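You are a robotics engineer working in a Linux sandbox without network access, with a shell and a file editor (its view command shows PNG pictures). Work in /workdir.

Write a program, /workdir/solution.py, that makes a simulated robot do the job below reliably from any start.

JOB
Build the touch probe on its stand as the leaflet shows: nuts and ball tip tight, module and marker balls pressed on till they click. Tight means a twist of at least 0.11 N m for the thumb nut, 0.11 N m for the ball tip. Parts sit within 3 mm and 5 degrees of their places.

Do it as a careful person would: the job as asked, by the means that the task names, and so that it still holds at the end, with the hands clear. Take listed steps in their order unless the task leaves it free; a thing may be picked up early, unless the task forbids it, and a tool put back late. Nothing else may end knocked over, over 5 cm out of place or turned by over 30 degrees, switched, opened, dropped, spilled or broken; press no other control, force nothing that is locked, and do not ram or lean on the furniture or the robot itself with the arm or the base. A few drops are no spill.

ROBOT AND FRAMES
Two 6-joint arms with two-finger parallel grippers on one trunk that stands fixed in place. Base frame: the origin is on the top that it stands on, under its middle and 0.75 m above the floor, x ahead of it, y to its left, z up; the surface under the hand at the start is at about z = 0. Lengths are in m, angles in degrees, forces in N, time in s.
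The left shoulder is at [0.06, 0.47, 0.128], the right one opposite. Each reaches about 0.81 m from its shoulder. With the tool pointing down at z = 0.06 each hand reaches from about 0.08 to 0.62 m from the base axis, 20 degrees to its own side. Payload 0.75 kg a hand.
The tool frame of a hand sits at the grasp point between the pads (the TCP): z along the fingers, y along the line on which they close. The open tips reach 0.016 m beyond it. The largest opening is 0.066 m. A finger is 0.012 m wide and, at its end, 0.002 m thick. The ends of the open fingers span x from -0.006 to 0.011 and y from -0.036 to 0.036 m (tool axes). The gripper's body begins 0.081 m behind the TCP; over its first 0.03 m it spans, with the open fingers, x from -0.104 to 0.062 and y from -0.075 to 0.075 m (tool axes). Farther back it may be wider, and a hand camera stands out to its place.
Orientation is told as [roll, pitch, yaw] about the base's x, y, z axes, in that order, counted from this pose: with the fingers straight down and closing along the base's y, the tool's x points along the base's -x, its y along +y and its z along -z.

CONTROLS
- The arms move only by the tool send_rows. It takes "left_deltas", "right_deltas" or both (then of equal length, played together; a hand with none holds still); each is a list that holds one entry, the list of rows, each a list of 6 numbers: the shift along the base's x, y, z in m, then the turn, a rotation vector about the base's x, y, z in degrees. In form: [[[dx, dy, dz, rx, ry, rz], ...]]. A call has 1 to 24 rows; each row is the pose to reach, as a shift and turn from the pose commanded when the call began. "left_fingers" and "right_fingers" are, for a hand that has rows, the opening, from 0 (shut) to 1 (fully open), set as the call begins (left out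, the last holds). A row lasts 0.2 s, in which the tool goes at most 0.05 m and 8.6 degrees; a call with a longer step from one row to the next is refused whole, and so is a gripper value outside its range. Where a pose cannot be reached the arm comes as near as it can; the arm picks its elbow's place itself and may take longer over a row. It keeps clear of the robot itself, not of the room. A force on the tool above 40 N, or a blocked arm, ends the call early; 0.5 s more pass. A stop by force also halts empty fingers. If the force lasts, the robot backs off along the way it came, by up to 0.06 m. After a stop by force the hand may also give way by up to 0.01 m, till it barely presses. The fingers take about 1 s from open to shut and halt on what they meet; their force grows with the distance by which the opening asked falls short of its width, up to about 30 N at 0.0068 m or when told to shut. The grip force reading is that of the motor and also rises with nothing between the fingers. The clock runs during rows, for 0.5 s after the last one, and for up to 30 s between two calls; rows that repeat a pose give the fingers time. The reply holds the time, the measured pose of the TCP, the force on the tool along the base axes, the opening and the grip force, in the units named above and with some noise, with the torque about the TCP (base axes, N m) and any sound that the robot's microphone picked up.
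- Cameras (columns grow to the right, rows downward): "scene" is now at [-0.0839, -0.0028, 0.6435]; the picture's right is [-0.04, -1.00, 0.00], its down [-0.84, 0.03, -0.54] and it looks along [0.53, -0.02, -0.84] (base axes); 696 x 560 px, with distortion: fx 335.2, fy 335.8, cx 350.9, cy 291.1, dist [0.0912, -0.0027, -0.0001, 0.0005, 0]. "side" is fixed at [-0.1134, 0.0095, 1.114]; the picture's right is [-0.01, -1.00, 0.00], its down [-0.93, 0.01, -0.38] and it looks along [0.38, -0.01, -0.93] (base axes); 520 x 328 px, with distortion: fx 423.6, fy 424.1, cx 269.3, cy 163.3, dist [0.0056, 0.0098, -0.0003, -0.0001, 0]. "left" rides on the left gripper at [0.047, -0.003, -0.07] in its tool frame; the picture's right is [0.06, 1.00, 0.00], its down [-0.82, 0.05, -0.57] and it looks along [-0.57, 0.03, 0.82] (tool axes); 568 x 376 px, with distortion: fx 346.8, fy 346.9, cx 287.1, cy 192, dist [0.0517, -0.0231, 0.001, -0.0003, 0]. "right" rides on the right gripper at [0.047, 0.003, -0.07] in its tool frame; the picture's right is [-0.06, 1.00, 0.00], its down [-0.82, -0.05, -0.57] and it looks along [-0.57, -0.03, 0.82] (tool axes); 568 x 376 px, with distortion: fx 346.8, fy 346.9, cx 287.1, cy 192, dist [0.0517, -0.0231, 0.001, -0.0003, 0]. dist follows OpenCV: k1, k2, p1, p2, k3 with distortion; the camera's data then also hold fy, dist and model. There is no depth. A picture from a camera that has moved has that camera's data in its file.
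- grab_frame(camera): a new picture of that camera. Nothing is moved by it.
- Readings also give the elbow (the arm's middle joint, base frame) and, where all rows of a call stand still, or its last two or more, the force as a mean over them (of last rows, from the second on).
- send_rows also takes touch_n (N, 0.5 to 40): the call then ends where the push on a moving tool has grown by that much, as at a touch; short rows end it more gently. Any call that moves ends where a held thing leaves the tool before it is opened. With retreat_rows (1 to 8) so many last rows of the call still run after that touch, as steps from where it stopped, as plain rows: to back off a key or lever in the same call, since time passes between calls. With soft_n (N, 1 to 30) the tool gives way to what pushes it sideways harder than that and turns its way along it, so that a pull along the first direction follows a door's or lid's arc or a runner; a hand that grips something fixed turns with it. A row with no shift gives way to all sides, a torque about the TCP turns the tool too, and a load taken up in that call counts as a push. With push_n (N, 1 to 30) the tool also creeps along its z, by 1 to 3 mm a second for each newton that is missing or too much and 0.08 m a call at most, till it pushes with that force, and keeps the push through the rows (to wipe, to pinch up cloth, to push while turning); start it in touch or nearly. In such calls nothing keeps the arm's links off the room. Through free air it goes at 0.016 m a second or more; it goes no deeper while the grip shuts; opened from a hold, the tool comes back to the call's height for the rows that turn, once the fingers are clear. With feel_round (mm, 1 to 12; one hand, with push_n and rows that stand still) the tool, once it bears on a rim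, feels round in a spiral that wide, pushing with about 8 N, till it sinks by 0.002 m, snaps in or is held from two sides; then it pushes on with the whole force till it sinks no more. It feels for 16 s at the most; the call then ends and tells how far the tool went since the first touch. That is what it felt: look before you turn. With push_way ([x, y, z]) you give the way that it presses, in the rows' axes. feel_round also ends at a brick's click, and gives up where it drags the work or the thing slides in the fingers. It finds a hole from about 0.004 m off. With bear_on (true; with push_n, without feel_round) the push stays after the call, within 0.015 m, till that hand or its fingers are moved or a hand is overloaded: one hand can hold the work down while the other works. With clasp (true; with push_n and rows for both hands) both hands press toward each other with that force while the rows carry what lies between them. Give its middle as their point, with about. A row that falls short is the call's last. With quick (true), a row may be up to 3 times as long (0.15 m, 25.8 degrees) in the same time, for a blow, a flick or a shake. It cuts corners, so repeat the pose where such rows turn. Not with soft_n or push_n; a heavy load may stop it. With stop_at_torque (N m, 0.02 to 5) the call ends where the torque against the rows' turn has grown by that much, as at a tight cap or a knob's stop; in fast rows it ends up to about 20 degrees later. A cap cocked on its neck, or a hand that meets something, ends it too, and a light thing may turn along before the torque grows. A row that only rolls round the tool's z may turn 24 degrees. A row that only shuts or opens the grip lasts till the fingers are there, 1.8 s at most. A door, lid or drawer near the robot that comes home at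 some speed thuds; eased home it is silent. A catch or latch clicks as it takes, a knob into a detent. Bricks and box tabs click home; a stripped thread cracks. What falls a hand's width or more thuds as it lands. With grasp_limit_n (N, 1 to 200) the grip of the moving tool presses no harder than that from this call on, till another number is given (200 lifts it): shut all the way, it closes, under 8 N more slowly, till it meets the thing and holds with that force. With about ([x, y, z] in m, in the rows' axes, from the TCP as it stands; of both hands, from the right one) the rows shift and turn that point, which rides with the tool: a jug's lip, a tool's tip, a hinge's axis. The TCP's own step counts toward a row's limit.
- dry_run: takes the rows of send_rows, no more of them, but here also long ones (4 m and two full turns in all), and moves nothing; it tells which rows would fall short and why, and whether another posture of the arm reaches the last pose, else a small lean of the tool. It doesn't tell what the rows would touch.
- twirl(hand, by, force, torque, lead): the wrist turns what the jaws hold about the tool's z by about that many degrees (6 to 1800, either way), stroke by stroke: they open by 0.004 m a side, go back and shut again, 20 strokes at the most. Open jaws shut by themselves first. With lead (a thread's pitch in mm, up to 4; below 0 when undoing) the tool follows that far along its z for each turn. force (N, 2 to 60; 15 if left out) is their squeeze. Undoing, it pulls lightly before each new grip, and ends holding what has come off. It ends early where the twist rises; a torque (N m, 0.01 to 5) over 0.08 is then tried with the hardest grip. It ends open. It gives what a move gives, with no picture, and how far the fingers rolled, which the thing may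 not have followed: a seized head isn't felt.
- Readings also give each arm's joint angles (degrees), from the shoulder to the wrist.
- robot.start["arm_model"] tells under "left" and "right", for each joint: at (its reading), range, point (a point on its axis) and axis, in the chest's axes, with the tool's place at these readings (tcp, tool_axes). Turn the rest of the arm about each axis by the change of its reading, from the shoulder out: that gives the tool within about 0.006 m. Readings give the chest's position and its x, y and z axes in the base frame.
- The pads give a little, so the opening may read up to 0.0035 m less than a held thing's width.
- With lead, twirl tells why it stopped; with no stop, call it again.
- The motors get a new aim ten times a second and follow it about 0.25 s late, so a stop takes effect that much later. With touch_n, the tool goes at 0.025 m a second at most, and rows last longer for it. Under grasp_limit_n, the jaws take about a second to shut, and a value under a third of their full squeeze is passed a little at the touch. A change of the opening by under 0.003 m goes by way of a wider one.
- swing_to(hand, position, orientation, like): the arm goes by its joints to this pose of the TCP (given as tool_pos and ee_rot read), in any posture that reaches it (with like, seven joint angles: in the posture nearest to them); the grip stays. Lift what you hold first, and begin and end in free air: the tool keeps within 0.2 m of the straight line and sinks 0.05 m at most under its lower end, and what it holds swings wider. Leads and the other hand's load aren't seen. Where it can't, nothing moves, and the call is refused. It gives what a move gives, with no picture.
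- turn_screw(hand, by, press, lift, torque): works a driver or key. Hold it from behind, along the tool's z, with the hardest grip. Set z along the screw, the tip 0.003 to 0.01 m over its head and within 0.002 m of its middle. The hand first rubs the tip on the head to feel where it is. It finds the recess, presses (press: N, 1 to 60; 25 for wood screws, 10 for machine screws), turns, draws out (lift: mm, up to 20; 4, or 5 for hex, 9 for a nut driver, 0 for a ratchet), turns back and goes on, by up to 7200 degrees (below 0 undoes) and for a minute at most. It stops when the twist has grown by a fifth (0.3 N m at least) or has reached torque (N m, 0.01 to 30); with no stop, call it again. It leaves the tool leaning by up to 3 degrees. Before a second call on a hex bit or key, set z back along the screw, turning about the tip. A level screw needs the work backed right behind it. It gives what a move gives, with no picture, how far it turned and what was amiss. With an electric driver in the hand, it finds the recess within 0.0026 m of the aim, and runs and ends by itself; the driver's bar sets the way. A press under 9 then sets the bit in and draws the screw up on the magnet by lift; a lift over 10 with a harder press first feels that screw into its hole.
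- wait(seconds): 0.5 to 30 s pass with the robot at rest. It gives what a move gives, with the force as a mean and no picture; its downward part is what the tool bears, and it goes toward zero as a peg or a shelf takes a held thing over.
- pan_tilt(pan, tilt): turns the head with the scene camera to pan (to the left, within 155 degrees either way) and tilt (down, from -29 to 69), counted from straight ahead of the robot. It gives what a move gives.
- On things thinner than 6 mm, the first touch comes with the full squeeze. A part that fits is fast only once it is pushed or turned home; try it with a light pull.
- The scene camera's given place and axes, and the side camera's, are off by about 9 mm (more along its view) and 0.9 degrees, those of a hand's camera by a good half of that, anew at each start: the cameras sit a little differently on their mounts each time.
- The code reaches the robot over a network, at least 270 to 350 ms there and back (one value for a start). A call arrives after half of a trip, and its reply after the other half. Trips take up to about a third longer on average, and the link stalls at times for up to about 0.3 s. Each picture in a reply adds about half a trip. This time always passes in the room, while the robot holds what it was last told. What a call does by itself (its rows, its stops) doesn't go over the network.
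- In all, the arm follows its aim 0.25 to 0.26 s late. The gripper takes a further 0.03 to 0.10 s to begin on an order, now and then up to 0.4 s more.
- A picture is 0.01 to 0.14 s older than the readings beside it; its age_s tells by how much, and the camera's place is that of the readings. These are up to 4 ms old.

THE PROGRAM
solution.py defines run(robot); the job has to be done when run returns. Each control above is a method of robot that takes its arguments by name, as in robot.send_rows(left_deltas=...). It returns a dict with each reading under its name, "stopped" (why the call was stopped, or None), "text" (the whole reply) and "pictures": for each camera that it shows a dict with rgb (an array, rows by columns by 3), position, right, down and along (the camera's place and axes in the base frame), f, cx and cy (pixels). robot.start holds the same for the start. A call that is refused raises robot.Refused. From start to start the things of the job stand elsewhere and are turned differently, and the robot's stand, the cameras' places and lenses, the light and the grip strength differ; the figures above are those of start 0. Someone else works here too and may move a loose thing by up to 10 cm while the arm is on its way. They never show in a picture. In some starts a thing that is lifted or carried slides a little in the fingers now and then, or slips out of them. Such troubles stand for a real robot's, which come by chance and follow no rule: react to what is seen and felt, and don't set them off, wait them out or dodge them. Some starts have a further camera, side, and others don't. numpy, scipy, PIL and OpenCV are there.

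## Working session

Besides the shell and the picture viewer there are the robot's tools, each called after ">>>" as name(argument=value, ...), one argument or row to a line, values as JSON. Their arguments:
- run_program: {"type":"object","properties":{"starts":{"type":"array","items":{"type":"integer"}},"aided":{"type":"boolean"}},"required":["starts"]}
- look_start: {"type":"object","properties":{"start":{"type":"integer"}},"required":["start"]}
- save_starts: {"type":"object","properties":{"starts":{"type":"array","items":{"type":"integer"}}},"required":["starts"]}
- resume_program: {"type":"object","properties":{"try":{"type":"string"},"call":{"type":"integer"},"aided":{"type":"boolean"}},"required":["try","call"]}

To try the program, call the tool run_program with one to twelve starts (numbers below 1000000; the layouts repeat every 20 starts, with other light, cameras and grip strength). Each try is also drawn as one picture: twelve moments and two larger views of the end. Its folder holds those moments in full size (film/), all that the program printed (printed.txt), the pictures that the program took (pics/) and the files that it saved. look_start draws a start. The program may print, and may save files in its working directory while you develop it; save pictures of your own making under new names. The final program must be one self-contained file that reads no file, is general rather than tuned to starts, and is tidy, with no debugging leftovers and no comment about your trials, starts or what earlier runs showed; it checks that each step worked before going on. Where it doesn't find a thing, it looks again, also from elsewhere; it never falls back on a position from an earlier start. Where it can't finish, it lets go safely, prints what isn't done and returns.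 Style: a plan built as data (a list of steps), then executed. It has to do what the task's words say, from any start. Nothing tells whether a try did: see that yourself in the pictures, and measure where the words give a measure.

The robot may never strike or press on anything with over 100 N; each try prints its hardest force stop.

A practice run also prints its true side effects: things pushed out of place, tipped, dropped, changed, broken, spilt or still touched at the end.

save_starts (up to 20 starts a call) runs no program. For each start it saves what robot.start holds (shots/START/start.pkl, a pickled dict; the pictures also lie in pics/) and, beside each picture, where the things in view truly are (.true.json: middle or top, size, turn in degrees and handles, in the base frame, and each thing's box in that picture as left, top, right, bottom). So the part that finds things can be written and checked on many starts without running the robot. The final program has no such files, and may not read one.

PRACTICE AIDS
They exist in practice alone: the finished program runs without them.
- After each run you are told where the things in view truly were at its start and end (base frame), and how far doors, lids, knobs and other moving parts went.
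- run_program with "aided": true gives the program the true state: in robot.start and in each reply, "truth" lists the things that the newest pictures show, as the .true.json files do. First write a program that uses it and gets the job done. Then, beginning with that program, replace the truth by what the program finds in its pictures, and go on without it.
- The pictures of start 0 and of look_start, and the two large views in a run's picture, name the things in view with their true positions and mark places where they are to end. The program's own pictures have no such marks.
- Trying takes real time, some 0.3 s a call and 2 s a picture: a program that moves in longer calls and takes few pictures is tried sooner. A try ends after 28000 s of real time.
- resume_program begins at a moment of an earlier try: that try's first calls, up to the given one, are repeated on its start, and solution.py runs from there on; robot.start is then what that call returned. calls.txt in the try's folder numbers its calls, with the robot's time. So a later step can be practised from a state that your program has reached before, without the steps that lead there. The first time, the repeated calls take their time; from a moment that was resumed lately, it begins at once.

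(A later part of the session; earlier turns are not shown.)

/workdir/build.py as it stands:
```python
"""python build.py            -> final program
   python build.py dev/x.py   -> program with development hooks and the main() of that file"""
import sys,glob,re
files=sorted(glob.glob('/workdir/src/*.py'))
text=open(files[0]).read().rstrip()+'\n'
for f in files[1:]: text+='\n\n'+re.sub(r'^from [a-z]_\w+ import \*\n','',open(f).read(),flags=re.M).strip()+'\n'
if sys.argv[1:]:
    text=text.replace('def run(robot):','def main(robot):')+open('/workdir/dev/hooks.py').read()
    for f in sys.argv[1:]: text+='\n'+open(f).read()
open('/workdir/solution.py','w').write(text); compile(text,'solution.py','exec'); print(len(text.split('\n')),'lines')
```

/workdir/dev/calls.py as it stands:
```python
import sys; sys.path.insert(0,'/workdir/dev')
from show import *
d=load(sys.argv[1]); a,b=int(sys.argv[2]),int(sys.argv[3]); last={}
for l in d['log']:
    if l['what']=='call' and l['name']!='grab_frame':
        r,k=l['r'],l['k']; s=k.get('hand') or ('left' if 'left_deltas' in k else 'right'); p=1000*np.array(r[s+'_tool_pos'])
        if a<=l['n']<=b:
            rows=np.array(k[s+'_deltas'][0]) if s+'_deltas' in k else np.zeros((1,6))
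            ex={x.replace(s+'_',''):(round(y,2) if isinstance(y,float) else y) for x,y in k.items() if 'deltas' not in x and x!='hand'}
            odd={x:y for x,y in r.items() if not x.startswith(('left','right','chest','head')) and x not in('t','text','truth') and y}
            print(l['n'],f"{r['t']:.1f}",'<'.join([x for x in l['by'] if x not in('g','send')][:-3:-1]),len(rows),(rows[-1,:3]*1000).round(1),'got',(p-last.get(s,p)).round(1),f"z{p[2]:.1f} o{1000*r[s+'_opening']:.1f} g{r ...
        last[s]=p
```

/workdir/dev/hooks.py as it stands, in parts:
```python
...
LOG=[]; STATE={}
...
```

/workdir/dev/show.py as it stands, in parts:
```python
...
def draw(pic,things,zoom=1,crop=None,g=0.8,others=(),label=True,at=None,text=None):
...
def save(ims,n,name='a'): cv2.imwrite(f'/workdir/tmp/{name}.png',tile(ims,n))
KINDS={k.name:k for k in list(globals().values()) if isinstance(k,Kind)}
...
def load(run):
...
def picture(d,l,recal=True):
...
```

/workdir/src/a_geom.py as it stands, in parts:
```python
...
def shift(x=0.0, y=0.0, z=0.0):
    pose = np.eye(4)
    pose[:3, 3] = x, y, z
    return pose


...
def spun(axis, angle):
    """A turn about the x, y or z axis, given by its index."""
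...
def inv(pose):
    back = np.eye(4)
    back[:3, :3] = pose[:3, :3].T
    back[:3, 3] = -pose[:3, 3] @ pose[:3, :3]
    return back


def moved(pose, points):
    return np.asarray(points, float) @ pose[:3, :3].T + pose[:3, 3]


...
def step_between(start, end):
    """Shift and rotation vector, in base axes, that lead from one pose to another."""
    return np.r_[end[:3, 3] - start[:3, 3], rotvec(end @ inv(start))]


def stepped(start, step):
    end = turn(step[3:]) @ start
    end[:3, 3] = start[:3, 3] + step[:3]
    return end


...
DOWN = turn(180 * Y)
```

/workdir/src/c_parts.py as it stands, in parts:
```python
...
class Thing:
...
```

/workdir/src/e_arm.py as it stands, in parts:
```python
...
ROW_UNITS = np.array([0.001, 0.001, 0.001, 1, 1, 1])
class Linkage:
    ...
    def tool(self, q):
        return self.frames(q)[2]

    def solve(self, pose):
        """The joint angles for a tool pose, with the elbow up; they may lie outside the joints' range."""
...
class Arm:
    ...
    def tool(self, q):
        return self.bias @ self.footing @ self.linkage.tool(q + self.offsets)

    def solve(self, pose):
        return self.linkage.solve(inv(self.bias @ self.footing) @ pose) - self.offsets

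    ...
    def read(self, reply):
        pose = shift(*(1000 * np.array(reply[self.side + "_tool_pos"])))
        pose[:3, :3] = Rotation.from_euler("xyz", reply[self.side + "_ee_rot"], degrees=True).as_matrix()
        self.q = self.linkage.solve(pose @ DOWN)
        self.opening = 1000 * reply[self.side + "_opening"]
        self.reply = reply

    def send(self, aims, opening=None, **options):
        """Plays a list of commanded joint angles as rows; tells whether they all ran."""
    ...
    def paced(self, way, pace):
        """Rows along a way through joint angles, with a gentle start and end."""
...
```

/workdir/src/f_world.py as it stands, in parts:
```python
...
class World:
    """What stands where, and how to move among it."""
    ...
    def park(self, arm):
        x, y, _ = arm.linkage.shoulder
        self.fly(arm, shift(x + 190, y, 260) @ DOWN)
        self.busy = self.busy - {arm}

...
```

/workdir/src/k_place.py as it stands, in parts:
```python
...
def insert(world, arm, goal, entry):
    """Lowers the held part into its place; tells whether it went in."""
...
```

View /workdir/runs/011_start29/film.png

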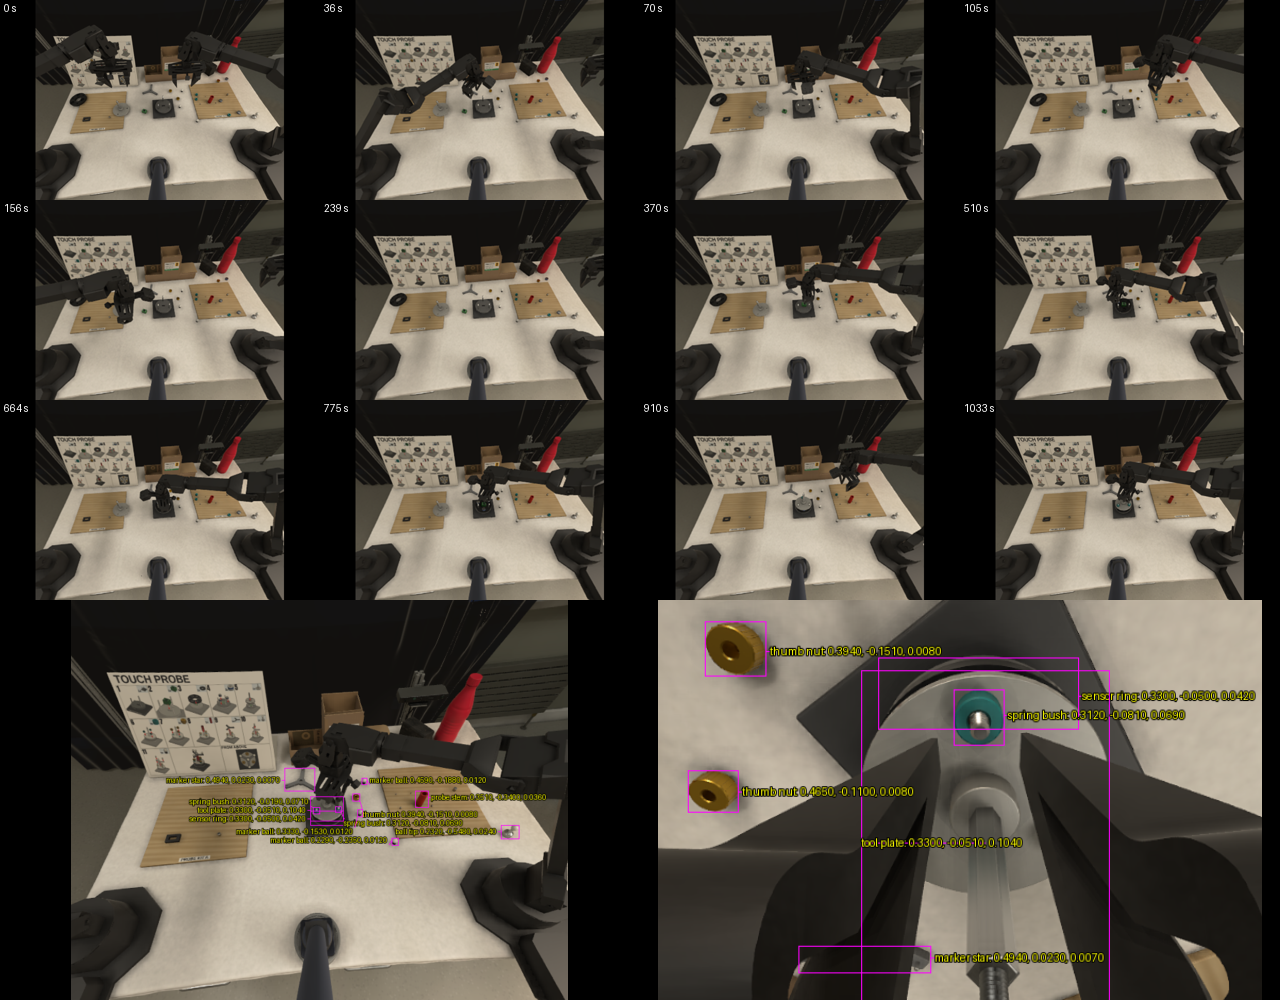

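```bash
cd /workdir && cat > dev/lag.py <<'E'
import sys; sys.path.insert(0,'/workdir/dev')
from show import *
def lags(run):
    d=load(run); A={a.side:a for a in d['w'].arms}; cmd={s:a.linkage.tool(a.q) for s,a in A.items()}; out=[]
    for l in d['log']:
        if l['what']=='call' and l['name'] in('send_rows','wait'):
            r,k=l['r'],l['k']
            for s,a in A.items():
                q0=a.q; c0=a.linkage.solve(cmd[s]); a.read(r); act=s+'_deltas' in k
                if act:
                    cmd[s]=stepped(cmd[s],np.array(k[s+'_deltas'][0][-1])/ROW_UNITS)
                    if r['stopped']: cmd[s]=a.linkage.tool(a.q)
                c=a.linkage.solve(cmd[s])
                out.append(dict(n=l['n'],t=r['t'],side=s,act=act,rows=len(k[s+'_deltas'][0]) if act else 0,dc=c-c0,dq=a.q-q0,e=c-a.q,q=a.q,x=step_between(a.linkage.tool(a.q),cmd[s]),F=np.array(r[s+'_ft_force']),M=np.array(r[s+'_moment'])))
    return out
if __name__=='__main__':
    for o in lags(sys.argv[1]):
        if o['side']==sys.argv[2] and int(sys.argv[3])<=o['n']<=int(sys.argv[4]): print(o['n'],f"{o['t']:.1f}",o['rows'],'dc',o['dc'][[0,1,2,4]],'dq',o['dq'][[0,1,2,4]],'e',o['e'],'x',o['x'][:3].round(1))
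E
python dev/lag.py 011_start20 right 183 222; echo; python dev/lag.py 011_start20 left 147 160
```

```text
183 383.3 1 dc [ 0.5   8.11 -9.22  2.49] dq [ 0.47  6.6  -7.51  1.72] e [ 0.37  1.07 -1.67 -0.78  0.41  1.08] x [4.2 5.8 0.3]
184 384.3 1 dc [ 0.05  1.   -0.2  -1.7 ] dq [ 0.03  1.2  -0.83 -0.88] e [ 0.4   0.86 -1.04 -0.87 -0.42  0.99] x [ 3.9  5.3 -1.3]
186 386.9 6 dc [-0.01  1.17  2.93 -4.19] dq [ 0.03  1.14  2.19 -4.44] e [ 0.36  0.89 -0.3  -1.02 -0.17  0.93] x [ 1.1  0.6 -4.9]
187 387.9 1 dc [-0.04  0.07  0.28  0.38] dq [0.03 0.36 0.01 0.21] e [ 0.29  0.6  -0.04 -0.85  0.    0.57] x [-0.  -0.8 -4.1]
188 388.9 1 dc [-0.11 -1.68  0.29 -0.04] dq [ 0.09 -0.45  0.3   0.35] e [ 0.09 -0.63 -0.05 -0.7  -0.39  0.75] x [2.7 1.2 4.6]
189 391.2 7 dc [-0.17  3.71  1.31 -3.8 ] dq [-0.18  2.33  1.68 -3.99] e [ 0.1   0.75 -0.42 -0.82 -0.2   0.7 ] x [ 2.6  0.6 -3.4]
190 392.8 4 dc [ 0.   -1.56 -0.69  0.43] dq [ 0.   -0.08 -0.17  0.25] e [ 0.09 -0.74 -0.94 -0.97 -0.02  0.8 ] x [6.2 4.5 9.3]
191 393.9 1 dc [-0.   -0.02 -0.17  0.07] dq [-0.02 -0.09 -0.27  0.26] e [ 0.12 -0.67 -0.84 -1.06 -0.21  0.91] x [6.2 4.4 8.5]
192 395.5 3 dc [0. 0. 0. 0.] dq [-0.15 -0.84 -0.13 -0.02] e [ 0.27  0.18 -0.72 -1.23 -0.2   1.26] x [4.3 2.9 2. ]
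193 397.3 3 dc [0. 0. 0. 0.] dq [ 0.03 -0.03 -0.03  0.02] e [ 0.24  0.2  -0.69 -0.98 -0.22  0.69] x [3.8 3.1 1.7]
194 399.3 6 dc [ 0.03 -4.71 -3.1   6.73] dq [ 0.03 -3.63 -3.26  6.82] e [ 0.24 -0.88 -0.53 -1.09 -0.3   0.74] x [4.3 2.9 8.9]
195 402.9 12 dc [-6.29 -1.07  1.15  1.37] dq [-6.11 -0.7  -0.02  3.03] e [ 0.05 -1.25  0.64 -0.82 -1.96  0.12] x [4.6 1.4 5.6]
197 406.9 13 dc [ 6.67 -4.54  6.79 -0.68] dq [ 6.37 -5.17  7.28 -2.13] e [ 0.36 -0.62  0.15 -1.21 -0.51  1.08] x [2.1 0.3 3.3]
199 409.8 1 dc [ 0.01  7.54 -8.68  1.45] dq [-0.02  6.34 -7.92  1.25] e [ 0.38  0.58 -0.61 -0.65 -0.31  0.57] x [ 1.9  3.6 -1.3]
200 411.0 1 dc [ 0.06  0.74  1.   -2.1 ] dq [ 0.03  0.59  0.51 -2.16] e [ 0.41  0.73 -0.11 -0.71 -0.26  0.38] x [-0.2  1.  -4.7]
202 413.4 5 dc [ 0.    1.65  1.89 -3.23] dq [ 0.17  1.66  1.8  -2.95] e [ 0.24  0.73 -0.02 -0.91 -0.53  0.96] x [ 1.3  0.1 -5.1]
203 415.3 5 dc [-0.18  2.02  1.41 -3.61] dq [-0.08  1.96  1.61 -3.68] e [ 0.14  0.79 -0.21 -1.02 -0.47  0.89] x [ 2.5  0.  -4.7]
204 416.3 1 dc [-0.09  0.1  -0.51 -0.01] dq [-0.09  0.37 -0.21  0.13] e [ 0.14  0.52 -0.52 -1.04 -0.61  0.73] x [ 4.3  2.3 -1.4]
205 417.8 3 dc [-0.02 -1.72 -0.01 -0.08] dq [-0.06 -0.63  0.08 -0.37] e [ 0.18 -0.57 -0.61 -0.97 -0.33  0.69] x [4.9 3.8 6.8]
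206 419.3 3 dc [ 0.03  1.77 -0.07  0.42] dq [0.01 0.41 0.02 0.18] e [ 0.2   0.78 -0.7  -0.92 -0.09  0.71] x [ 3.   1.9 -2.5]
207 421.1 3 dc [0. 0. 0. 0.] dq [ 0.02  0.01 -0.05  0.03] e [ 0.18  0.76 -0.65 -0.92 -0.12  0.69] x [ 3.   1.7 -2.6]
208 423.4 7 dc [ 0.01 -4.3  -3.24  7.54] dq [-0.01 -2.6  -3.08  7.31] e [ 0.2  -0.94 -0.81 -0.87  0.11  0.47] x [ 4.3  3.6 10.3]
209 426.1 9 dc [ 15.67  17.95 -34.17  16.28] dq [ 15.73  16.82 -35.19  16.93] e [ 0.15  0.19  0.22 -0.95 -0.54  0.22] x [ 2.1 -0.  -2.9]
210 427.8 4 dc [ 0.17  0.01  2.18 -2.34] dq [-0.02  0.15  1.94 -2.16] e [ 0.34  0.05  0.46 -1.3  -0.71  0.49] x [ 1.4 -0.3 -2.9]
212 430.6 6 dc [ -0.7   -3.35   7.99 -10.15] dq [ -0.49  -2.35   8.31 -10.15] e [ 0.13 -0.95  0.15 -0.73 -0.71  0.45] x [2.2 2.1 7.8]
213 433.2 9 dc [-0.29 -1.19 -0.01 -0.13] dq [-0.32 -1.33  0.03 -0.25] e [ 0.16 -0.82  0.11 -0.92 -0.58  0.72] x [2.2 1.4 6.8]
214 435.4 7 dc [ 0.03  0.08 -0.01  0.09] dq [ 0.05 -0.03  0.11  0.  ] e [ 0.14 -0.7  -0.01 -0.99 -0.49  0.64] x [2.7 1.4 6.3]
215 437.7 7 dc [-0.01  0.11 -0.08  0.08] dq [-0.12 -0.03  0.01  0.14] e [ 0.25 -0.56 -0.11 -1.09 -0.55  0.36] x [2.3 2.1 5.6]
216 439.9 7 dc [ 0.07  0.12 -0.08 -0.02] dq [ 0.26 -0.1   0.04 -0.36] e [ 0.06 -0.33 -0.22 -0.95 -0.21  0.31] x [3.1 1.  4.1]
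217 442.2 7 dc [-0.11  0.2  -0.11  0.24] dq [-0.22  0.05 -0.7   0.81] e [ 0.17 -0.18  0.36 -0.95 -0.78  0.52] x [ 1.9  0.3 -0.2]
218 444.9 9 dc [-0.    0.98  1.5  -2.48] dq [ 0.02  0.54  1.76 -2.66] e [ 0.15  0.26  0.11 -0.92 -0.61  0.56] x [ 2.   0.5 -2.8]
219 446.0 1 dc [-0.    0.17  0.22 -0.39] dq [-0.02  0.22  0.22 -0.31] e [ 0.17  0.21  0.11 -0.98 -0.7   0.62] x [ 2.1  0.8 -2.3]
220 447.6 3 dc [0. 0. 0. 0.] dq [-0.    0.2   0.08 -0.06] e [ 0.18  0.    0.03 -1.   -0.64  0.65] x [ 2.3  1.2 -0.1]
221 449.6 6 dc [-0.16 -4.36 -2.74  5.89] dq [-0.12 -2.69 -2.8   6.12] e [ 0.13 -1.67  0.08 -1.1  -0.87  0.58] x [ 3.6  2.1 14.4]

148 319.9 14 dc [-14.93   5.18   6.54 -11.89] dq [-15.47   6.73   2.37  -6.9 ] e [ 0.48  0.11  2.03 -2.13 -3.45  0.56] x [ -2.7  -3.  -11.9]
150 323.7 12 dc [ 4.68 -5.9   8.94 -2.46] dq [ 4.77 -6.52 12.53 -6.55] e [ 0.39  0.74 -1.57 -1.02  0.64  1.01] x [ 0.7 -4.6  1.5]
152 326.6 1 dc [ -0.22   9.63 -14.91   5.32] dq [ -0.05   7.79 -13.11   4.15] e [ 0.21  2.58 -3.36 -1.12  1.81  0.49] x [-0.9 -5.7 -7. ]
153 327.7 1 dc [-0.    0.63  0.9  -1.36] dq [-0.12  0.52  0.41 -1.12] e [ 0.33  2.69 -2.88 -1.47  1.56  0.84] x [ -1.2  -4.3 -10.6]
155 330.3 6 dc [ 0.04  1.45  1.78 -3.11] dq [ 0.03  1.47  1.72 -2.94] e [ 0.34  2.66 -2.81 -0.99  1.4   0.8 ] x [  0.6  -4.  -10.8]
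156 331.4 1 dc [ 0.11 -0.02  0.02 -0.12] dq [-0.02  0.18 -0.08  0.34] e [ 0.46  2.47 -2.71 -1.03  0.94  0.73] x [ 1.8 -5.2 -9.6]
157 332.8 3 dc [ 0.09 -1.43  0.25 -0.78] dq [ 0.15 -0.04  0.04 -0.7 ] e [ 0.41  1.08 -2.5  -1.07  0.87  0.98] x [ 1.4 -6.9  2.5]
158 335.0 7 dc [-0.05  2.63  1.65 -2.64] dq [ 0.    1.12  1.72 -2.94] e [ 0.35  2.6  -2.56 -1.21  1.17  0.92] x [ -0.1  -3.6 -11.8]
159 336.1 1 dc [-0.04  0.01 -0.01  0.37] dq [-0.03  0.03  0.24  0.03] e [ 0.34  2.58 -2.82 -1.3   1.51  0.84] x [ -0.4  -3.8 -10.3]
160 337.1 1 dc [-0.02 -0.   -0.32  0.17] dq [ 0.02  0.12 -0.02  0.1 ] e [ 0.3   2.46 -3.11 -1.38  1.58  0.72] x [-0.8 -5.3 -7.7]
```

```bash
cd /workdir && grep -v -e adjust -e sight_stand -e line_up -e plan_grasp runs/011_start29/notes.txt | uniq | sed 's/ by insert//' | cut -c1-130 | head -80; echo; grep -v -e adjust -e sight_stand -e line_up  runs/011_start23/notes.txt | uniq | sed 's/ by insert//' | cut -c1-130 | head -32; echo;  grep -v -e adjust -e sight_stand runs/011_start26/notes.txt | cut -c1-130
```

```text
19 sight_fingers [-0.43  0.52 -1.45  0.02 -0.01 -0.31]
36 sight_fingers [-0.46 -0.07 -0.13  0.15 -0.03 -0.16]
36 ==== step 0 amplifier module
105 ==== step 0 amplifier module
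110 judge module [319.3   64.18   9.41] tilt 0 score 0.63 views 2 true (array([314.,  65.,  12.]), 0, -115.0)
122 pick_up True opening 18.9 grip-plan [1.43 0.   0.23 0.13 0.44 0.17]
125 sight_load 0.84 [ 0.47 -0.01 -0.56  0.14  1.41 -0.02]
125 sight_assembly 0.82 [-0.16  0.2  -0.11  0.05 -0.03  0.04]
131 miss [ 0.68  0.35 -8.33] h 0 askew [ 0.14 -0.25  0.02] F [ 1.9  3.3 -0.6]
132 miss [ 0.4  -1.66 -5.08] h 0 askew [-0.68  0.2  -0.1 ] F [1.  1.4 2.1]
134 miss [-0.26  0.06 -8.22] h 0 askew [-0.07  0.03 -0.12] F [2.  1.8 2.1]
135 miss [ 0.29 -1.51 -4.18] h 0 askew [-0.58  0.21  0.1 ] F [ 0.  -0.9 10.4]
137 miss [-0.2   0.1  -8.06] h 0 askew [ 0.44 -0.14 -0.06] F [ 0.5 -0.1  0.8]
138 miss [ 0.22 -0.68 -2.51] h 0 askew [-0.18  0.12 -0.02] F [-1.5 -0.7 11.2]
144 miss [-0.57  0.19 -6.92] h 0 askew [ 0.04 -0.06 -0.04] F [2.4 2.9 0.7]
145 miss [ 0.27 -1.72 -4.4 ] h 0 askew [-0.27  0.02 -0.14] F [-2.2 -1.2  9.6]
150 miss [-0.05  0.33 -8.44] h 0 askew [ 0.03  0.04 -0.02] F [ 4.   3.9 -0.3]
151 miss [-0.02 -1.84 -6.18] h 0 askew [-0.8   0.59  0.08] F [1.6 0.6 2.5]
157 miss [ 0.14  0.57 -8.34] h 0 askew [ 0.24 -0.06 -0.14] F [1.7 1.2 0.6]
158 miss [-2.72 -0.73 -5.19] h 0 askew [-0.49  0.4   0.05] F [ 0.5 -0.3 10.5]
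164 miss [-0.89 -0.32 -8.92] h 0 askew [-0.06 -0.06  0.06] F [1.6 1.3 1.3]
165 miss [-0.78 -1.62 -4.3 ] h 0 askew [-0.28  0.13  0.38] F [-1.6 -2.6 13.5]
165 insert False
168 ==== step 1 sensor ring
173 judge ring [439.44 474.16  12.01] tilt 7 score 0.85 views 2 true (array([439., 474.,  12.]), 7, -18.0)
180 pick_up True opening 27.9 grip-plan [-0.1   0.   -1.6   0.04  0.02  0.39]
183 sight_load 0.78 [ 0.31 -0.89  0.44 -0.06 -0.97 -0.25]
183 sight_assembly 0.77 [-0.53 -0.11  0.03 -0.01  0.02 -0.04]
189 miss [ 0.08  0.22 -7.48] h 42 askew [-0.32 -0.04  0.09] F [ 2.6 -4.6 -0.5]
190 miss [ -0.11  -0.07 -46.56] h 0 askew [ 0.07  0.26 -0.18] F [ 1.  -1.2 11. ]
194 miss [-0.17  0.22 -9.23] h 42 askew [-0.12 -0.14 -0.1 ] F [ 2.3 -4.4  0.4]
195 miss [  0.37  -0.38 -42.6 ] h 0 askew [ 0.07 -0.04 -0.15] F [ 2.  -1.7  1. ]
195 miss [ -0.22   0.16 -42.6 ] h 0 askew [ 0.07 -0.04 -0.15] F [ 2.  -1.7  1. ]
196 insert True
199 ==== step 2 load cell
204 judge cell [ 538.23 -521.65    7.37] tilt 0 score 0.63 views 2 true (array([ 540., -517.,    7.]), 0, 46.0)
211 pick_up True opening 17.9 grip-plan [ 0.66  0.   -1.   -0.25  0.15 -0.05]
215 sight_load 0.82 [ 0.76  0.06 -0.87  0.12  0.1   0.01]
215 sight_assembly 0.52 [-0.2  -0.01  0.16  0.07  0.02  0.01]
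221 miss [-0.07  0.12 -8.62] h 0 askew [ 0.11 -0.12 -0.12] F [2.1 2.6 1.5]
222 miss [-0.38 -0.65 -2.86] h 0 askew [-0.29 -0.02 -0.05] F [-0.6  1.   6.2]
223 miss [-0.35  0.15 -7.92] h 0 askew [ 0.11 -0.11  0.08] F [1.  2.2 1.1]
224 miss [ 0.12  0.02 -2.69] h 0 askew [-0.07 -0.03 -0.05] F [ 0.3  0.6 11.9]
227 miss [ 0.23 -0.24 -8.45] h 0 askew [ 0.34 -0.12 -0.01] F [2.8 3.3 0.6]
228 miss [-0.1   0.87 -2.81] h 0 askew [ 0.07  0.01 -0.14] F [1.6 2.5 9.4]
234 miss [ 0.14 -0.2  -8.31] h 0 askew [0.07 0.03 0.28] F [-0.8 -0.7  0.7]
235 miss [-1.79 -2.7  -7.72] h 0 askew [-0.77  0.58  0.16] F [ 0.2  0.9 15.2]
241 miss [ 0.18  1.41 -5.25] h 0 askew [ 0.33 -0.12  0.17] F [ 4.5  6.9 -0.2]
242 miss [ 0.87  0.39 -3.69] h 0 askew [-0.11  0.11  0.15] F [2.4 3.7 0.7]
246 miss [  0.17  -0.31 -10.49] h 0 askew [-0.15  0.02  0.08] F [1.9 3.1 1.3]
247 miss [-1.85 -0.92 -7.41] h 0 askew [-0.81  0.48  0.05] F [ 0.2  2.  13.4]
250 miss [-0.14 -0.34 -7.62] h 0 askew [ 0.11 -0.12 -0.22] F [1.3 3.1 0.7]
251 miss [-1.25 -3.54 -7.63] h 0 askew [-0.63  0.39 -0.34] F [ 0.7  1.6 12.9]
251 insert False
254 ==== step 3 load cell
258 judge cell [ 350.47 -409.19   17.28] tilt 0 score 0.64 views 2 true (array([ 352., -407.,   15.]), 0, -88.0)
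267 pick_up False opening 34.1 
267 ==== step 3 load cell
271 judge cell [ 352.18 -407.84   17.64] tilt 91 score 0.05 views 2 true (array([ 289., -346.,   15.]), 0, -87.0)
279 ==== step 3 load cell
283 judge cell [ 287.6  -347.77   18.08] tilt 0 score 0.63 views 2 true (array([ 289., -346.,   15.]), 0, -87.0)
290 pick_up True opening 18.5 grip-plan [ 0.06  0.   -0.12 -0.    0.06  0.13]
293 sight_load 0.77 [-0.17  0.03  1.31  0.02  0.26  0.  ]
293 sight_assembly 0.59 [ 0.54  0.41 -0.38 -0.08  0.16 -0.06]
299 miss [-0.82 -0.51 -9.61] h 0 askew [ 0.02  0.08 -0.04] F [1.9 4.2 1. ]
300 miss [-0.57 -0.75 -3.76] h 0 askew [-0.5   0.36 -0.07] F [-0.8 -0.4  1.4]
306 miss [-0.42  0.13 -9.2 ] h 0 askew [ 0.03 -0.11  0.05] F [1.4 1.5 0.8]
307 miss [-0.48 -1.2  -1.96] h 0 askew [-0.39  0.16  0.03] F [0.4 0.6 8.4]
307 miss [-1.07 -0.66 -1.96] h 0 askew [-0.39  0.16  0.03] F [0.4 0.6 8.4]
308 insert True
311 ==== step 4 load cell
315 judge cell [ 259.05 -478.91   17.03] tilt 0 score 0.65 views 2 true (array([ 261., -477.,   15.]), 0, 23.0)
323 pick_up True opening 18.6 grip-plan [-0.4   0.   -0.39 -0.02  0.08 -0.16]
326 sight_load 0.78 [ 0.48 -0.05  0.58 -0.14 -0.42  0.01]
326 sight_assembly 0.68 [-0.09  0.31 -0.21  0.02 -0.   -0.01]
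330 miss [ 0.34  0.   -7.66] h 0 askew [ 0.23 -0.12 -0.05] F [-1.3 -0.2  1.5]
331 miss [-0.29 -0.52 -2.82] h 0 askew [-0.04  0.01 -0.07] F [-0.3  0.7 12.4]
334 miss [ 0.02 -0.01 -8.37] h 0 askew [ 0.36 -0.3   0.26] F [2.4 2.5 0.8]
335 miss [ 0.12 -0.63 -2.82] h 0 askew [-0.04  0.02  0.13] F [0.6 0.7 6.3]
341 miss [ -0.59  -0.59 -10.81] h 0 askew [-0.26  0.02  0.05] F [2.8 2.9 0.9]

19 sight_fingers [ 0.36 -0.18  0.78  0.1   0.   -0.3 ]
36 sight_fingers [-1.    0.14  0.87  0.18 -0.02 -0.08]
36 ==== step 0 amplifier module
105 ==== step 0 amplifier module
105 plan_grasp module cost 6.1 right open 34 lean 10
110 judge module [312.84  57.25   9.34] tilt 1 score 0.67 views 2 true (array([315.,  54.,  12.]), 0, -116.0)
110 plan_grasp module cost 6.2 right open 34 lean 10
121 pick_up True opening 18.8 grip-plan [ 0.58  0.    1.99 -0.15 -0.06  0.52]
124 sight_load 0.8 [ 0.18  0.42 -0.92 -0.87  0.73  0.39]
124 sight_assembly 0.84 [ 0.31  0.24 -0.2   0.05  0.02  0.01]
128 miss [ 0.    0.24 -8.73] h 0 askew [ 0.01 -0.25  0.23] F [1.6 1.9 2.6]
129 miss [-0.27 -0.68 -3.9 ] h 0 askew [-0.4   0.14  0.3 ] F [-1.3 -2.   6.7]
135 miss [-0.03 -0.38 -7.8 ] h 0 askew [-0.01 -0.04 -0.02] F [ 2.3  4.7 -0.6]
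136 miss [ 0.46 -0.84 -3.98] h 0 askew [-0.34  0.26 -0.29] F [0.  1.5 2.8]
141 miss [-0.06  0.23 -8.36] h 0 askew [-0.06  0.18 -0.37] F [2.4 4.5 1.2]
142 miss [-0.71  0.72 -4.83] h 0 askew [-0.47  0.56 -0.32] F [-0.9  0.4  2. ]
145 miss [-0.09  0.01 -8.6 ] h 0 askew [-0.1  -0.06  0.27] F [0.1 0.6 1.5]
146 miss [ 0.09 -2.03 -3.61] h 0 askew [-0.29  0.04  0.26] F [-3.  -2.7 15.5]
152 miss [ 0.44  0.3  -8.67] h 0 askew [ 0.1  -0.04  0.08] F [ 2.   3.  -0.3]
153 miss [ 0.47 -0.49 -5.54] h 0 askew [-0.52  0.42  0.26] F [1.1 2.3 1.9]
154 miss [ 0.24  0.07 -8.51] h 0 askew [-0.26  0.07 -0.38] F [0.  0.4 0.9]
155 miss [-2.6  -1.47 -4.81] h 0 askew [-0.98  0.52 -0.19] F [-0.6 -0.3 10.1]
161 miss [-0.26 -0.26 -7.47] h 0 askew [-0.01  0.05  0.1 ] F [2.  4.1 0.8]
162 miss [ 0.25 -1.78 -3.9 ] h 0 askew [-0.43  0.25 -0.18] F [0.6 1.8 7.4]
162 insert False
165 ==== step 1 sensor ring
165 plan_grasp ring cost 10.8 left open 42 lean 0
170 judge ring [324.76 471.38  11.13] tilt 6 score 0.84 views 2 true (array([331., 467.,  11.]), 6, -5.0)
170 plan_grasp ring cost 10.7 left open 42 lean 0
177 pick_up True opening 28.0 grip-plan [-1.21  0.   -1.91 -0.17 -0.26  0.06]
180 sight_load 0.79 [ 0.93 -0.6  -1.93 -1.44 -4.79 -1.1 ]
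180 sight_assembly 0.0 [0. 0. 0. 0. 0. 0.]

19 sight_fingers [-1.11  0.11  0.26 -0.06  0.02 -0.08]
36 sight_fingers [-0.59  0.48  0.72  0.22 -0.03 -0.23]
36 ==== step 0 amplifier module
105 ==== step 0 amplifier module
105 plan_grasp module cost 5.5 left open 34 lean 10
109 judge module [230.47 343.84  16.54] tilt 1 score 0.33 views 2 true (array([293., 272.,  18.]), 90, -107.0)
109 plan_grasp module cost 5.6 left open 34 lean 10
112 pick_up False opening 44.1 
112 ==== step 0 amplifier module
112 plan_grasp module cost 5.6 left open 34 lean 10
116 judge module [231.37 357.37  26.86] tilt 50 score 0.07 views 2 true (array([293., 272.,  18.]), 90, -107.0)
124 ==== step 0 amplifier module
124 plan_grasp module cost inf
```

```bash
cd /workdir
cat > dev/m_ident.py <<'E'
def main(robot):
    w=World(robot); rng=np.random.default_rng(int(robot.start['left_tool_pos'][0]*1e4))
    a=w.arms[1]; w.park(w.arms[0])
    home=a.solve(shift(310,-30,170)@spun(2,40)@DOWN)
    def go(aims,tag): a.send(aims); LOG[-1]['tag']=tag; LOG[-1]['aims']=np.array(aims); LOG[-1]['q']=a.q
    go(a.paced([a.aim,home],40),'home')
    for s in (1,-1):
        go([a.aim+s*2*f for f in (.3,.6,.8,.9,1)],'pre')
        for i in range(14): go([a.aim+s*0.08],'step')
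        for i in range(2): go([a.aim]*6,'hold')
    for i in range(60):
        s=rng.choice([-1,1],6); n=[3,8,20][i%3]; amp=rng.uniform(2.0,3.0,6)
        end=home+s*amp/2; start=home-s*amp/2
        go(list(np.linspace(a.aim,start,3)[1:])+list(np.linspace(start,end,n+1)),f'ramp{n}')
    band=np.array([.15,.85,.55,.25,.3,.25])
    for i in range(48):
        end=home+rng.uniform(-.5,.5,6); mode=i%4
        env=[np.linspace(2,0.3,12),np.linspace(1.6,0.6,12),np.linspace(1.6,0.6,6),np.linspace(3,0.2,22)][mode]; rep=[1,2,2,1][mode]
        go([end+band*e*(-1)**k for k,e in enumerate(env) for _ in range(rep)][:23]+[end],f'dither{mode}')
E
python build.py dev/m_ident.py
```

```text
1504 lines
```

>>> run_program(
  starts=[0,1],
  aided=true,
)

```text
start 0: the program ran to its end; ended at 271 s after 100 calls; force stops 0; side effects: none; picture: runs/012_start0/film.png
truly, at the start (base frame, m): sensor ring middle [0.361, 0.393, 0.014], turned 42.0 degrees; load cell middle [0.157, -0.05, 0.007], turned 175.0 degrees; load cell middle [0.304, -0.153, 0.007], turned -30.0 degrees; load cell middle [0.232, -0.383, 0.015], turned -109.0 degrees; tool plate middle [0.385, 0.216, 0.054], turned 26.0 degrees; spring bush middle [0.153, -0.199, 0.005], turned -177.0 degrees; spring bush middle [0.23, -0.341, 0.013], turned 76.0 degrees; spring bush middle [0.432, -0.162, 0.005], turned -141.0 degrees; probe stem middle [0.411, -0.445, 0.036], turned 119.0 degrees; marker star middle [0.191, 0.218, 0.015], turned 157.0 degrees; amplifier module middle [0.245, 0.436, 0.02], turned -174.0 degrees; thumb nut middle [0.441, -0.107, 0.008], turned 146.0 degrees; thumb nut middle [0.436, -0.225, 0.016], turned 170.0 degrees; thumb nut middle [0.262, -0.125,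 0.008], turned 28.0 degrees; ball tip middle [0.261, -0.456, 0.032], turned 66.0 degrees; marker ball middle [0.199, -0.25, 0.02], turned 104.0 degrees
truly, at the end (base frame, m): sensor ring middle [0.361, 0.393, 0.014], turned 42.0 degrees; load cell middle [0.157, -0.05, 0.007], turned 175.0 degrees; load cell middle [0.304, -0.153, 0.007], turned -30.0 degrees; load cell middle [0.232, -0.383, 0.015], turned -109.0 degrees; tool plate middle [0.385, 0.216, 0.054], turned 26.0 degrees; spring bush middle [0.153, -0.199, 0.005], turned -177.0 degrees; spring bush middle [0.23, -0.341, 0.013], turned 76.0 degrees; spring bush middle [0.432, -0.162, 0.005], turned -141.0 degrees; probe stem middle [0.411, -0.445, 0.036], turned 119.0 degrees; marker star middle [0.191, 0.218, 0.015], turned 157.0 degrees; amplifier module middle [0.245, 0.436, 0.02], turned -174.0 degrees; thumb nut middle [0.441, -0.107, 0.008], turned 146.0 degrees; thumb nut middle [0.436, -0.225, 0.016], turned 170.0 degrees; thumb nut middle [0.262, -0.125, 0.008], turned 28.0 degrees; ball tip middle [0.261, -0.456, 0.032], turned 66.0 degrees; marker ball middle [0.199, -0.25, 0.02], turned 104.0 degrees
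Traceback (most recent call last):
  File "solution.py", line 690, in send
    self.read(self.robot.send_rows(**{self.side + "_deltas": [rows]}, **options))
              ~~~~~~~~~~~~~~~~~~~~^^^^^^^^^^^^^^^^^^^^^^^^^^^^^^^^^^^^^^^^^^^^^^
  File "solution.py", line 1419, in call
    t=time.time(); r=getattr(s.robot,name)(**k); STATE['n']+=1
                     ~~~~~~~~~~~~~~~~~~~~~^^^^^
Refused: row 2 steps farther than a row can; nothing moved
real 114 calls 114

start 1: the program ran to its end; ended at 268 s after 100 calls; force stops 0; side effects: none; picture: runs/012_start1/film.png
truly, at the start (base frame, m): sensor ring middle [0.452, 0.464, 0.012], turned 99.0 degrees; load cell middle [0.207, -0.245, 0.007], turned 116.0 degrees; load cell middle [0.514, -0.171, 0.007], turned 102.0 degrees; load cell middle [0.434, -0.408, 0.015], turned 78.0 degrees; tool plate middle [0.332, 0.167, 0.054], turned -150.0 degrees; spring bush middle [0.289, 0.055, 0.005], turned -85.0 degrees; spring bush middle [0.421, -0.192, 0.005], turned -159.0 degrees; spring bush middle [0.212, -0.434, 0.005], turned -84.0 degrees; probe stem middle [0.197, -0.524, 0.01], turned 121.0 degrees; marker star middle [0.236, 0.336, 0.015], turned 161.0 degrees; amplifier module middle [0.335, 0.054, 0.012], turned -28.0 degrees; thumb nut middle [0.398, -0.503, 0.016], turned 144.0 degrees; thumb nut middle [0.234, -0.072, 0.008], turned 23.0 degrees; thumb nut middle [0.34, -0.556, 0.008], turned -149.0 degrees; ball tip middle [0.589, -0.337, 0.024], turned 88.0 degrees; marker ball middle [0.261, -0.416, 0.02], turned -149.0 degrees
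truly, at the end (base frame, m): sensor ring middle [0.452, 0.464, 0.012], turned 99.0 degrees; load cell middle [0.207, -0.245, 0.007], turned 116.0 degrees; load cell middle [0.514, -0.171, 0.007], turned 102.0 degrees; load cell middle [0.434, -0.408, 0.015], turned 78.0 degrees; tool plate middle [0.332, 0.167, 0.054], turned -150.0 degrees; spring bush middle [0.289, 0.055, 0.005], turned -85.0 degrees; spring bush middle [0.421, -0.192, 0.005], turned -159.0 degrees; spring bush middle [0.212, -0.434, 0.005], turned -84.0 degrees; probe stem middle [0.197, -0.524, 0.01], turned 121.0 degrees; marker star middle [0.236, 0.336, 0.015], turned 161.0 degrees; amplifier module middle [0.335, 0.054, 0.012], turned -28.0 degrees; thumb nut middle [0.398, -0.503, 0.016], turned 144.0 degrees; thumb nut middle [0.234, -0.072, 0.008], turned 23.0 degrees; thumb nut middle [0.34, -0.556, 0.008], turned -149.0 degrees; ball tip middle [0.589, -0.337, 0.024], turned 88.0 degrees; marker ball middle [0.261, -0.416, 0.02], turned -149.0 degrees
Traceback (most recent call last):
  File "solution.py", line 690, in send
    self.read(self.robot.send_rows(**{self.side + "_deltas": [rows]}, **options))
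              ~~~~~~~~~~~~~~~~~~~~^^^^^^^^^^^^^^^^^^^^^^^^^^^^^^^^^^^^^^^^^^^^^^
  File "solution.py", line 1419, in call
    t=time.time(); r=getattr(s.robot,name)(**k); STATE['n']+=1
                     ~~~~~~~~~~~~~~~~~~~~~^^^^^
Refused: row 2 steps farther than a row can; nothing moved
real 110 calls 109
```

```bash
cd /workdir && cat > tmp/t4.py <<'E'
import sys; sys.path.insert(0,'/workdir/dev')
from show import *
for run in sys.argv[1:]:
    d=load(run); L=[l for l in d['log'] if 'tag' in l]
    E=lambda l:l['aims'][-1]-l['q']
    c=np.mean([E(l) for l in L if l['tag'].startswith('dither')],0); print(run,'centre',c)
    if run==sys.argv[1]:
        for l in L[1:35]: print(l['tag'],E(l)-c)
    for tag in sorted({l['tag'] for l in L}):
        M=[l for l in L if l['tag']==tag]
        if tag.startswith('ramp'):
            e=np.array([(E(l)-c)*np.sign(l['aims'][-1]-l['aims'][-2]) for l in M]); print(tag,e.mean(0),e.std(0))
        if tag.startswith('dither'):
            e=np.array([E(l)-c for l in M]); a=d['w'].arms[1]
            x=np.array([moved(a.linkage.tool(l['q']),20*Z)-moved(a.linkage.tool(l['aims'][-1]-c),20*Z) for l in M]); print(tag,e.mean(0),e.std(0),x.std(0))
E
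python tmp/t4.py 012_start0 012_start1
```

```text
Traceback (most recent call last):
  File "/workdir/tmp/t4.py", line 4, in <module>
    d=load(run); L=[l for l in d['log'] if 'tag' in l]
  File "/workdir/dev/show.py", line 26, in load
    w.parts=[Thing(KINDS[n],p,s,b) for n,p,s,b in d['world']['parts']]; w.stand=w.parts[0]
                                                                                ~~~~~~~^^^
IndexError: list index out of range
```

```bash
cd /workdir && sed -i 's/w.stand=w.parts\[0\]$/w.stand=(w.parts+[None])[0]/' dev/show.py && sed -i "s/c=np.mean(\[E(l) for l in L if l\['tag'\].startswith('dither')\],0)/R=[l for l in L if l['tag']=='ramp20']; S=np.array([np.sign(l['aims'][-1]-l['aims'][-2]) for l in R]); EE=np.array([E(l) for l in R]); c=np.array([(EE[S[:,j]>0,j].mean()+EE[S[:,j]<0,j].mean())\/2 for j in range(6)])/" tmp/t4.py && python tmp/t4.py 012_start0 012_start1 | grep -v dither
```

```text
012_start0 centre [ 0.24 -0.6   0.   -0.61 -0.08  0.21]
pre [0.13 0.69 0.08 0.04 0.37 0.05]
step [ 0.07  0.79 -0.23  0.12  0.6   0.  ]
step [ 0.13  0.82 -0.09  0.16  0.58  0.06]
step [ 0.1   0.9  -0.32  0.23  0.44  0.04]
step [ 0.16  0.93 -0.39  0.23  0.54  0.1 ]
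step [ 0.22  1.05 -0.42  0.31  0.69  0.17]
step [ 0.14  1.15 -0.49  0.42  0.77  0.1 ]
step [ 0.09  1.2  -0.55  0.32  0.67 -0.06]
step [ 0.13  1.32 -0.6   0.4   0.84 -0.01]
step [ 0.17  0.89 -0.44  0.02  0.01  0.02]
step [ 0.07  0.97 -0.63  0.12  0.47 -0.06]
step [ 0.12  0.99 -0.49  0.13  0.14 -0.02]
step [ 0.19  1.06 -0.4   0.2   0.23  0.04]
step [ 0.08  1.14 -0.41  0.12  0.36 -0.07]
step [ 0.08  1.16 -0.34  0.24  0.38 -0.06]
hold [ 0.07  1.13 -0.4   0.2   0.37 -0.07]
hold [ 0.06  1.14 -0.5   0.2   0.47 -0.08]
pre [ 0.02 -0.64 -0.49 -0.3  -0.05  0.08]
step [-0.08 -0.72 -0.41 -0.21 -0.13 -0.01]
step [-0.03 -0.75 -0.45 -0.25 -0.22 -0.06]
step [ 0.06 -0.52 -0.4  -0.18  0.17  0.03]
step [-0.02 -0.64 -0.34 -0.08 -0.09 -0.05]
step [-0.1  -0.56 -0.44 -0.11  0.11 -0.12]
step [-0.14 -0.65 -0.42 -0.18 -0.06 -0.17]
step [-0.07 -0.58 -0.6  -0.15  0.08 -0.19]
step [-0.08 -0.53 -0.67 -0.25  0.09 -0.2 ]
step [-0.05 -0.6  -0.34 -0.31 -0.1  -0.18]
step [ 0.04 -0.65 -0.43 -0.28  0.08 -0.18]
step [-0.07 -0.67 -0.1  -0.22 -0.1  -0.29]
step [-0.14 -0.68 -0.27 -0.17 -0.09 -0.36]
step [-0.04 -0.79 -0.21 -0.18 -0.1  -0.25]
step [-0.02 -0.87 -0.17 -0.22 -0.21 -0.24]
hold [-0.07 -0.77 -0.22 -0.15 -0.07 -0.28]
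hold [-0.07 -0.73 -0.18 -0.11 -0.05 -0.27]
ramp20 [0.12 0.77 0.19 0.19 0.14 0.14] [0.06 0.17 0.26 0.1  0.21 0.14]
ramp3 [0.08 0.96 0.42 0.21 0.26 0.15] [0.12 0.18 0.47 0.14 0.27 0.16]
ramp8 [0.11 0.82 0.39 0.2  0.19 0.14] [0.09 0.17 0.34 0.12 0.2  0.15]
012_start1 centre [ 0.12 -0.4  -0.81 -0.27  0.38  0.17]
ramp20 [0.17 0.93 0.17 0.14 0.13 0.14] [0.07 0.14 0.23 0.11 0.19 0.13]
ramp3 [0.04 0.93 0.46 0.21 0.17 0.16] [0.1  0.19 0.39 0.09 0.31 0.17]
ramp8 [0.12 0.91 0.38 0.19 0.1  0.19] [0.07 0.18 0.37 0.1  0.22 0.15]
```

```bash
cd /workdir && for s in 20 23 29; do python dev/calls.py 011_start$s 0 999 | grep -e stopped -e heard | cut -c1-260 | sed 's/the commanded pose.*one//' | head -4; echo; done;  grep -v -e adjust -e sight_stand -e line_up  runs/011_start23/notes.txt | uniq | sed 's/ by insert//' | cut -c1-130 | sed -n 33,42p
cat > dev/v_load.py <<'E'
import sys; sys.path.insert(0,'/workdir/dev')
from show import *
# usage: run:n,n,n ...   draws pictures with in-hand and assembly fits
ims=[]
for arg in sys.argv[1:]:
    run,ns=arg.split(':'); d=load(run)
    for n in map(int,ns.split(',')):
        l=[l for l in d['looks'] if l['n']<=n][-1]; p=picture(d,l,False); T=[]
        for e in d['log']:
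            if e['n']==l['n'] and e['what']=='load': T.append(Thing(KINDS[e['kind']],p.tool@e['after']))
            if e['n']==l['n'] and e['what']=='assembly': T+=[Thing(KINDS[k],inv(e['motion'])@q) for k,q in e['things']]
            if e['n']==l['n'] and e['what']=='thing': T.append(Thing(KINDS[e['kind']],e['pose']))
        ims.append(draw(p,T,1,others=T,label=False,text=f'{run} {l["n"]}',g=0.7))
save(ims,min(len(ims),3) if len(ims)!=4 else 2)
E
python dev/v_load.py 011_start23:124,165,180 011_start29:183,215,293 011_start20:211,261,131
```

```text
143 308.2 move<fly 15 [ -81.  -390.6   52.1] got [ -30.5 -345.6   82.3] z147.9 o0.0 g26 F [5.0, -6.0, 1.3]  {'stopped': 'stopped in row 14 (left hand): the held thing left the tool; ', 'heard': 'thud', 'stopped in row 

275 604.0 move<insert 6 [  6.7   6.8 -26.7] got [ 9.1  8.  -0.6] z94.2 o18.4 g31 F [0.2, -1.8, -0.7]  {'stopped': 'stopped in row 6 (right hand): the force on the tool passed its limit at 40 N (the readings are from after the stop); the commanded pose is now t
278 609.0 line_up<insert 7 [ -2.7  -0.8 -22.4] got [-0.6 -0.8 -0.6] z91.9 o18.4 g31 F [-2.2, -3.1, -1.2]  {'stopped': 'stopped in row 5 (right hand): the force on the tool passed its limit at 45 N (the readings are from after the stop); the commanded pose is n
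281 615.1 line_up<insert 6 [ -0.5  -0.4 -13.3] got [-0.2  0.   0. ] z89.1 o18.4 g31 F [-1.2, -1.5, -0.2]  {'stopped': 'stopped in row 5 (right hand): the force on the tool passed its limit at 43 N (the readings are from after the stop); the commanded pose is n
283 619.6 glide<insert 14 [ -0.3   0.2 -28.8] got [-0.3  0.1 -0.1] z87.8 o18.4 g31 F [-1.7, -1.7, 1.5]  {'stopped': 'stopped in row 9 (right hand): the force on the tool passed its limit at 45 N (the readings are from after the stop); the commanded pose is now


186 miss [  7.1  -11.44  -5.63] h 42 askew [ 0.03 -0.04 -0.08] F [-3.7  8.1 -2.5]
187 miss [  6.46 -10.9  -44.25] h 0 askew [ 0.32  0.08 -0.17] F [ 3.2 -4.5  9.6]
188 insert True
191 ==== step 2 load cell
191 plan_grasp cell cost 19.5 right open 34 lean 0
196 judge cell [ 527.71 -267.96    8.05] tilt 0 score 0.66 views 2 true (array([ 531., -271.,    7.]), 0, 50.0)
196 plan_grasp cell cost 19.4 right open 34 lean 0
209 pick_up True opening 18.6 grip-plan [-0.7   0.   -1.04  0.32  0.16 -0.42]
212 sight_load 0.7 [ 0.11  0.   -0.82 -0.04 -5.27  0.  ]
212 sight_assembly 0.07 [0. 0. 0. 0. 0. 0.]
```

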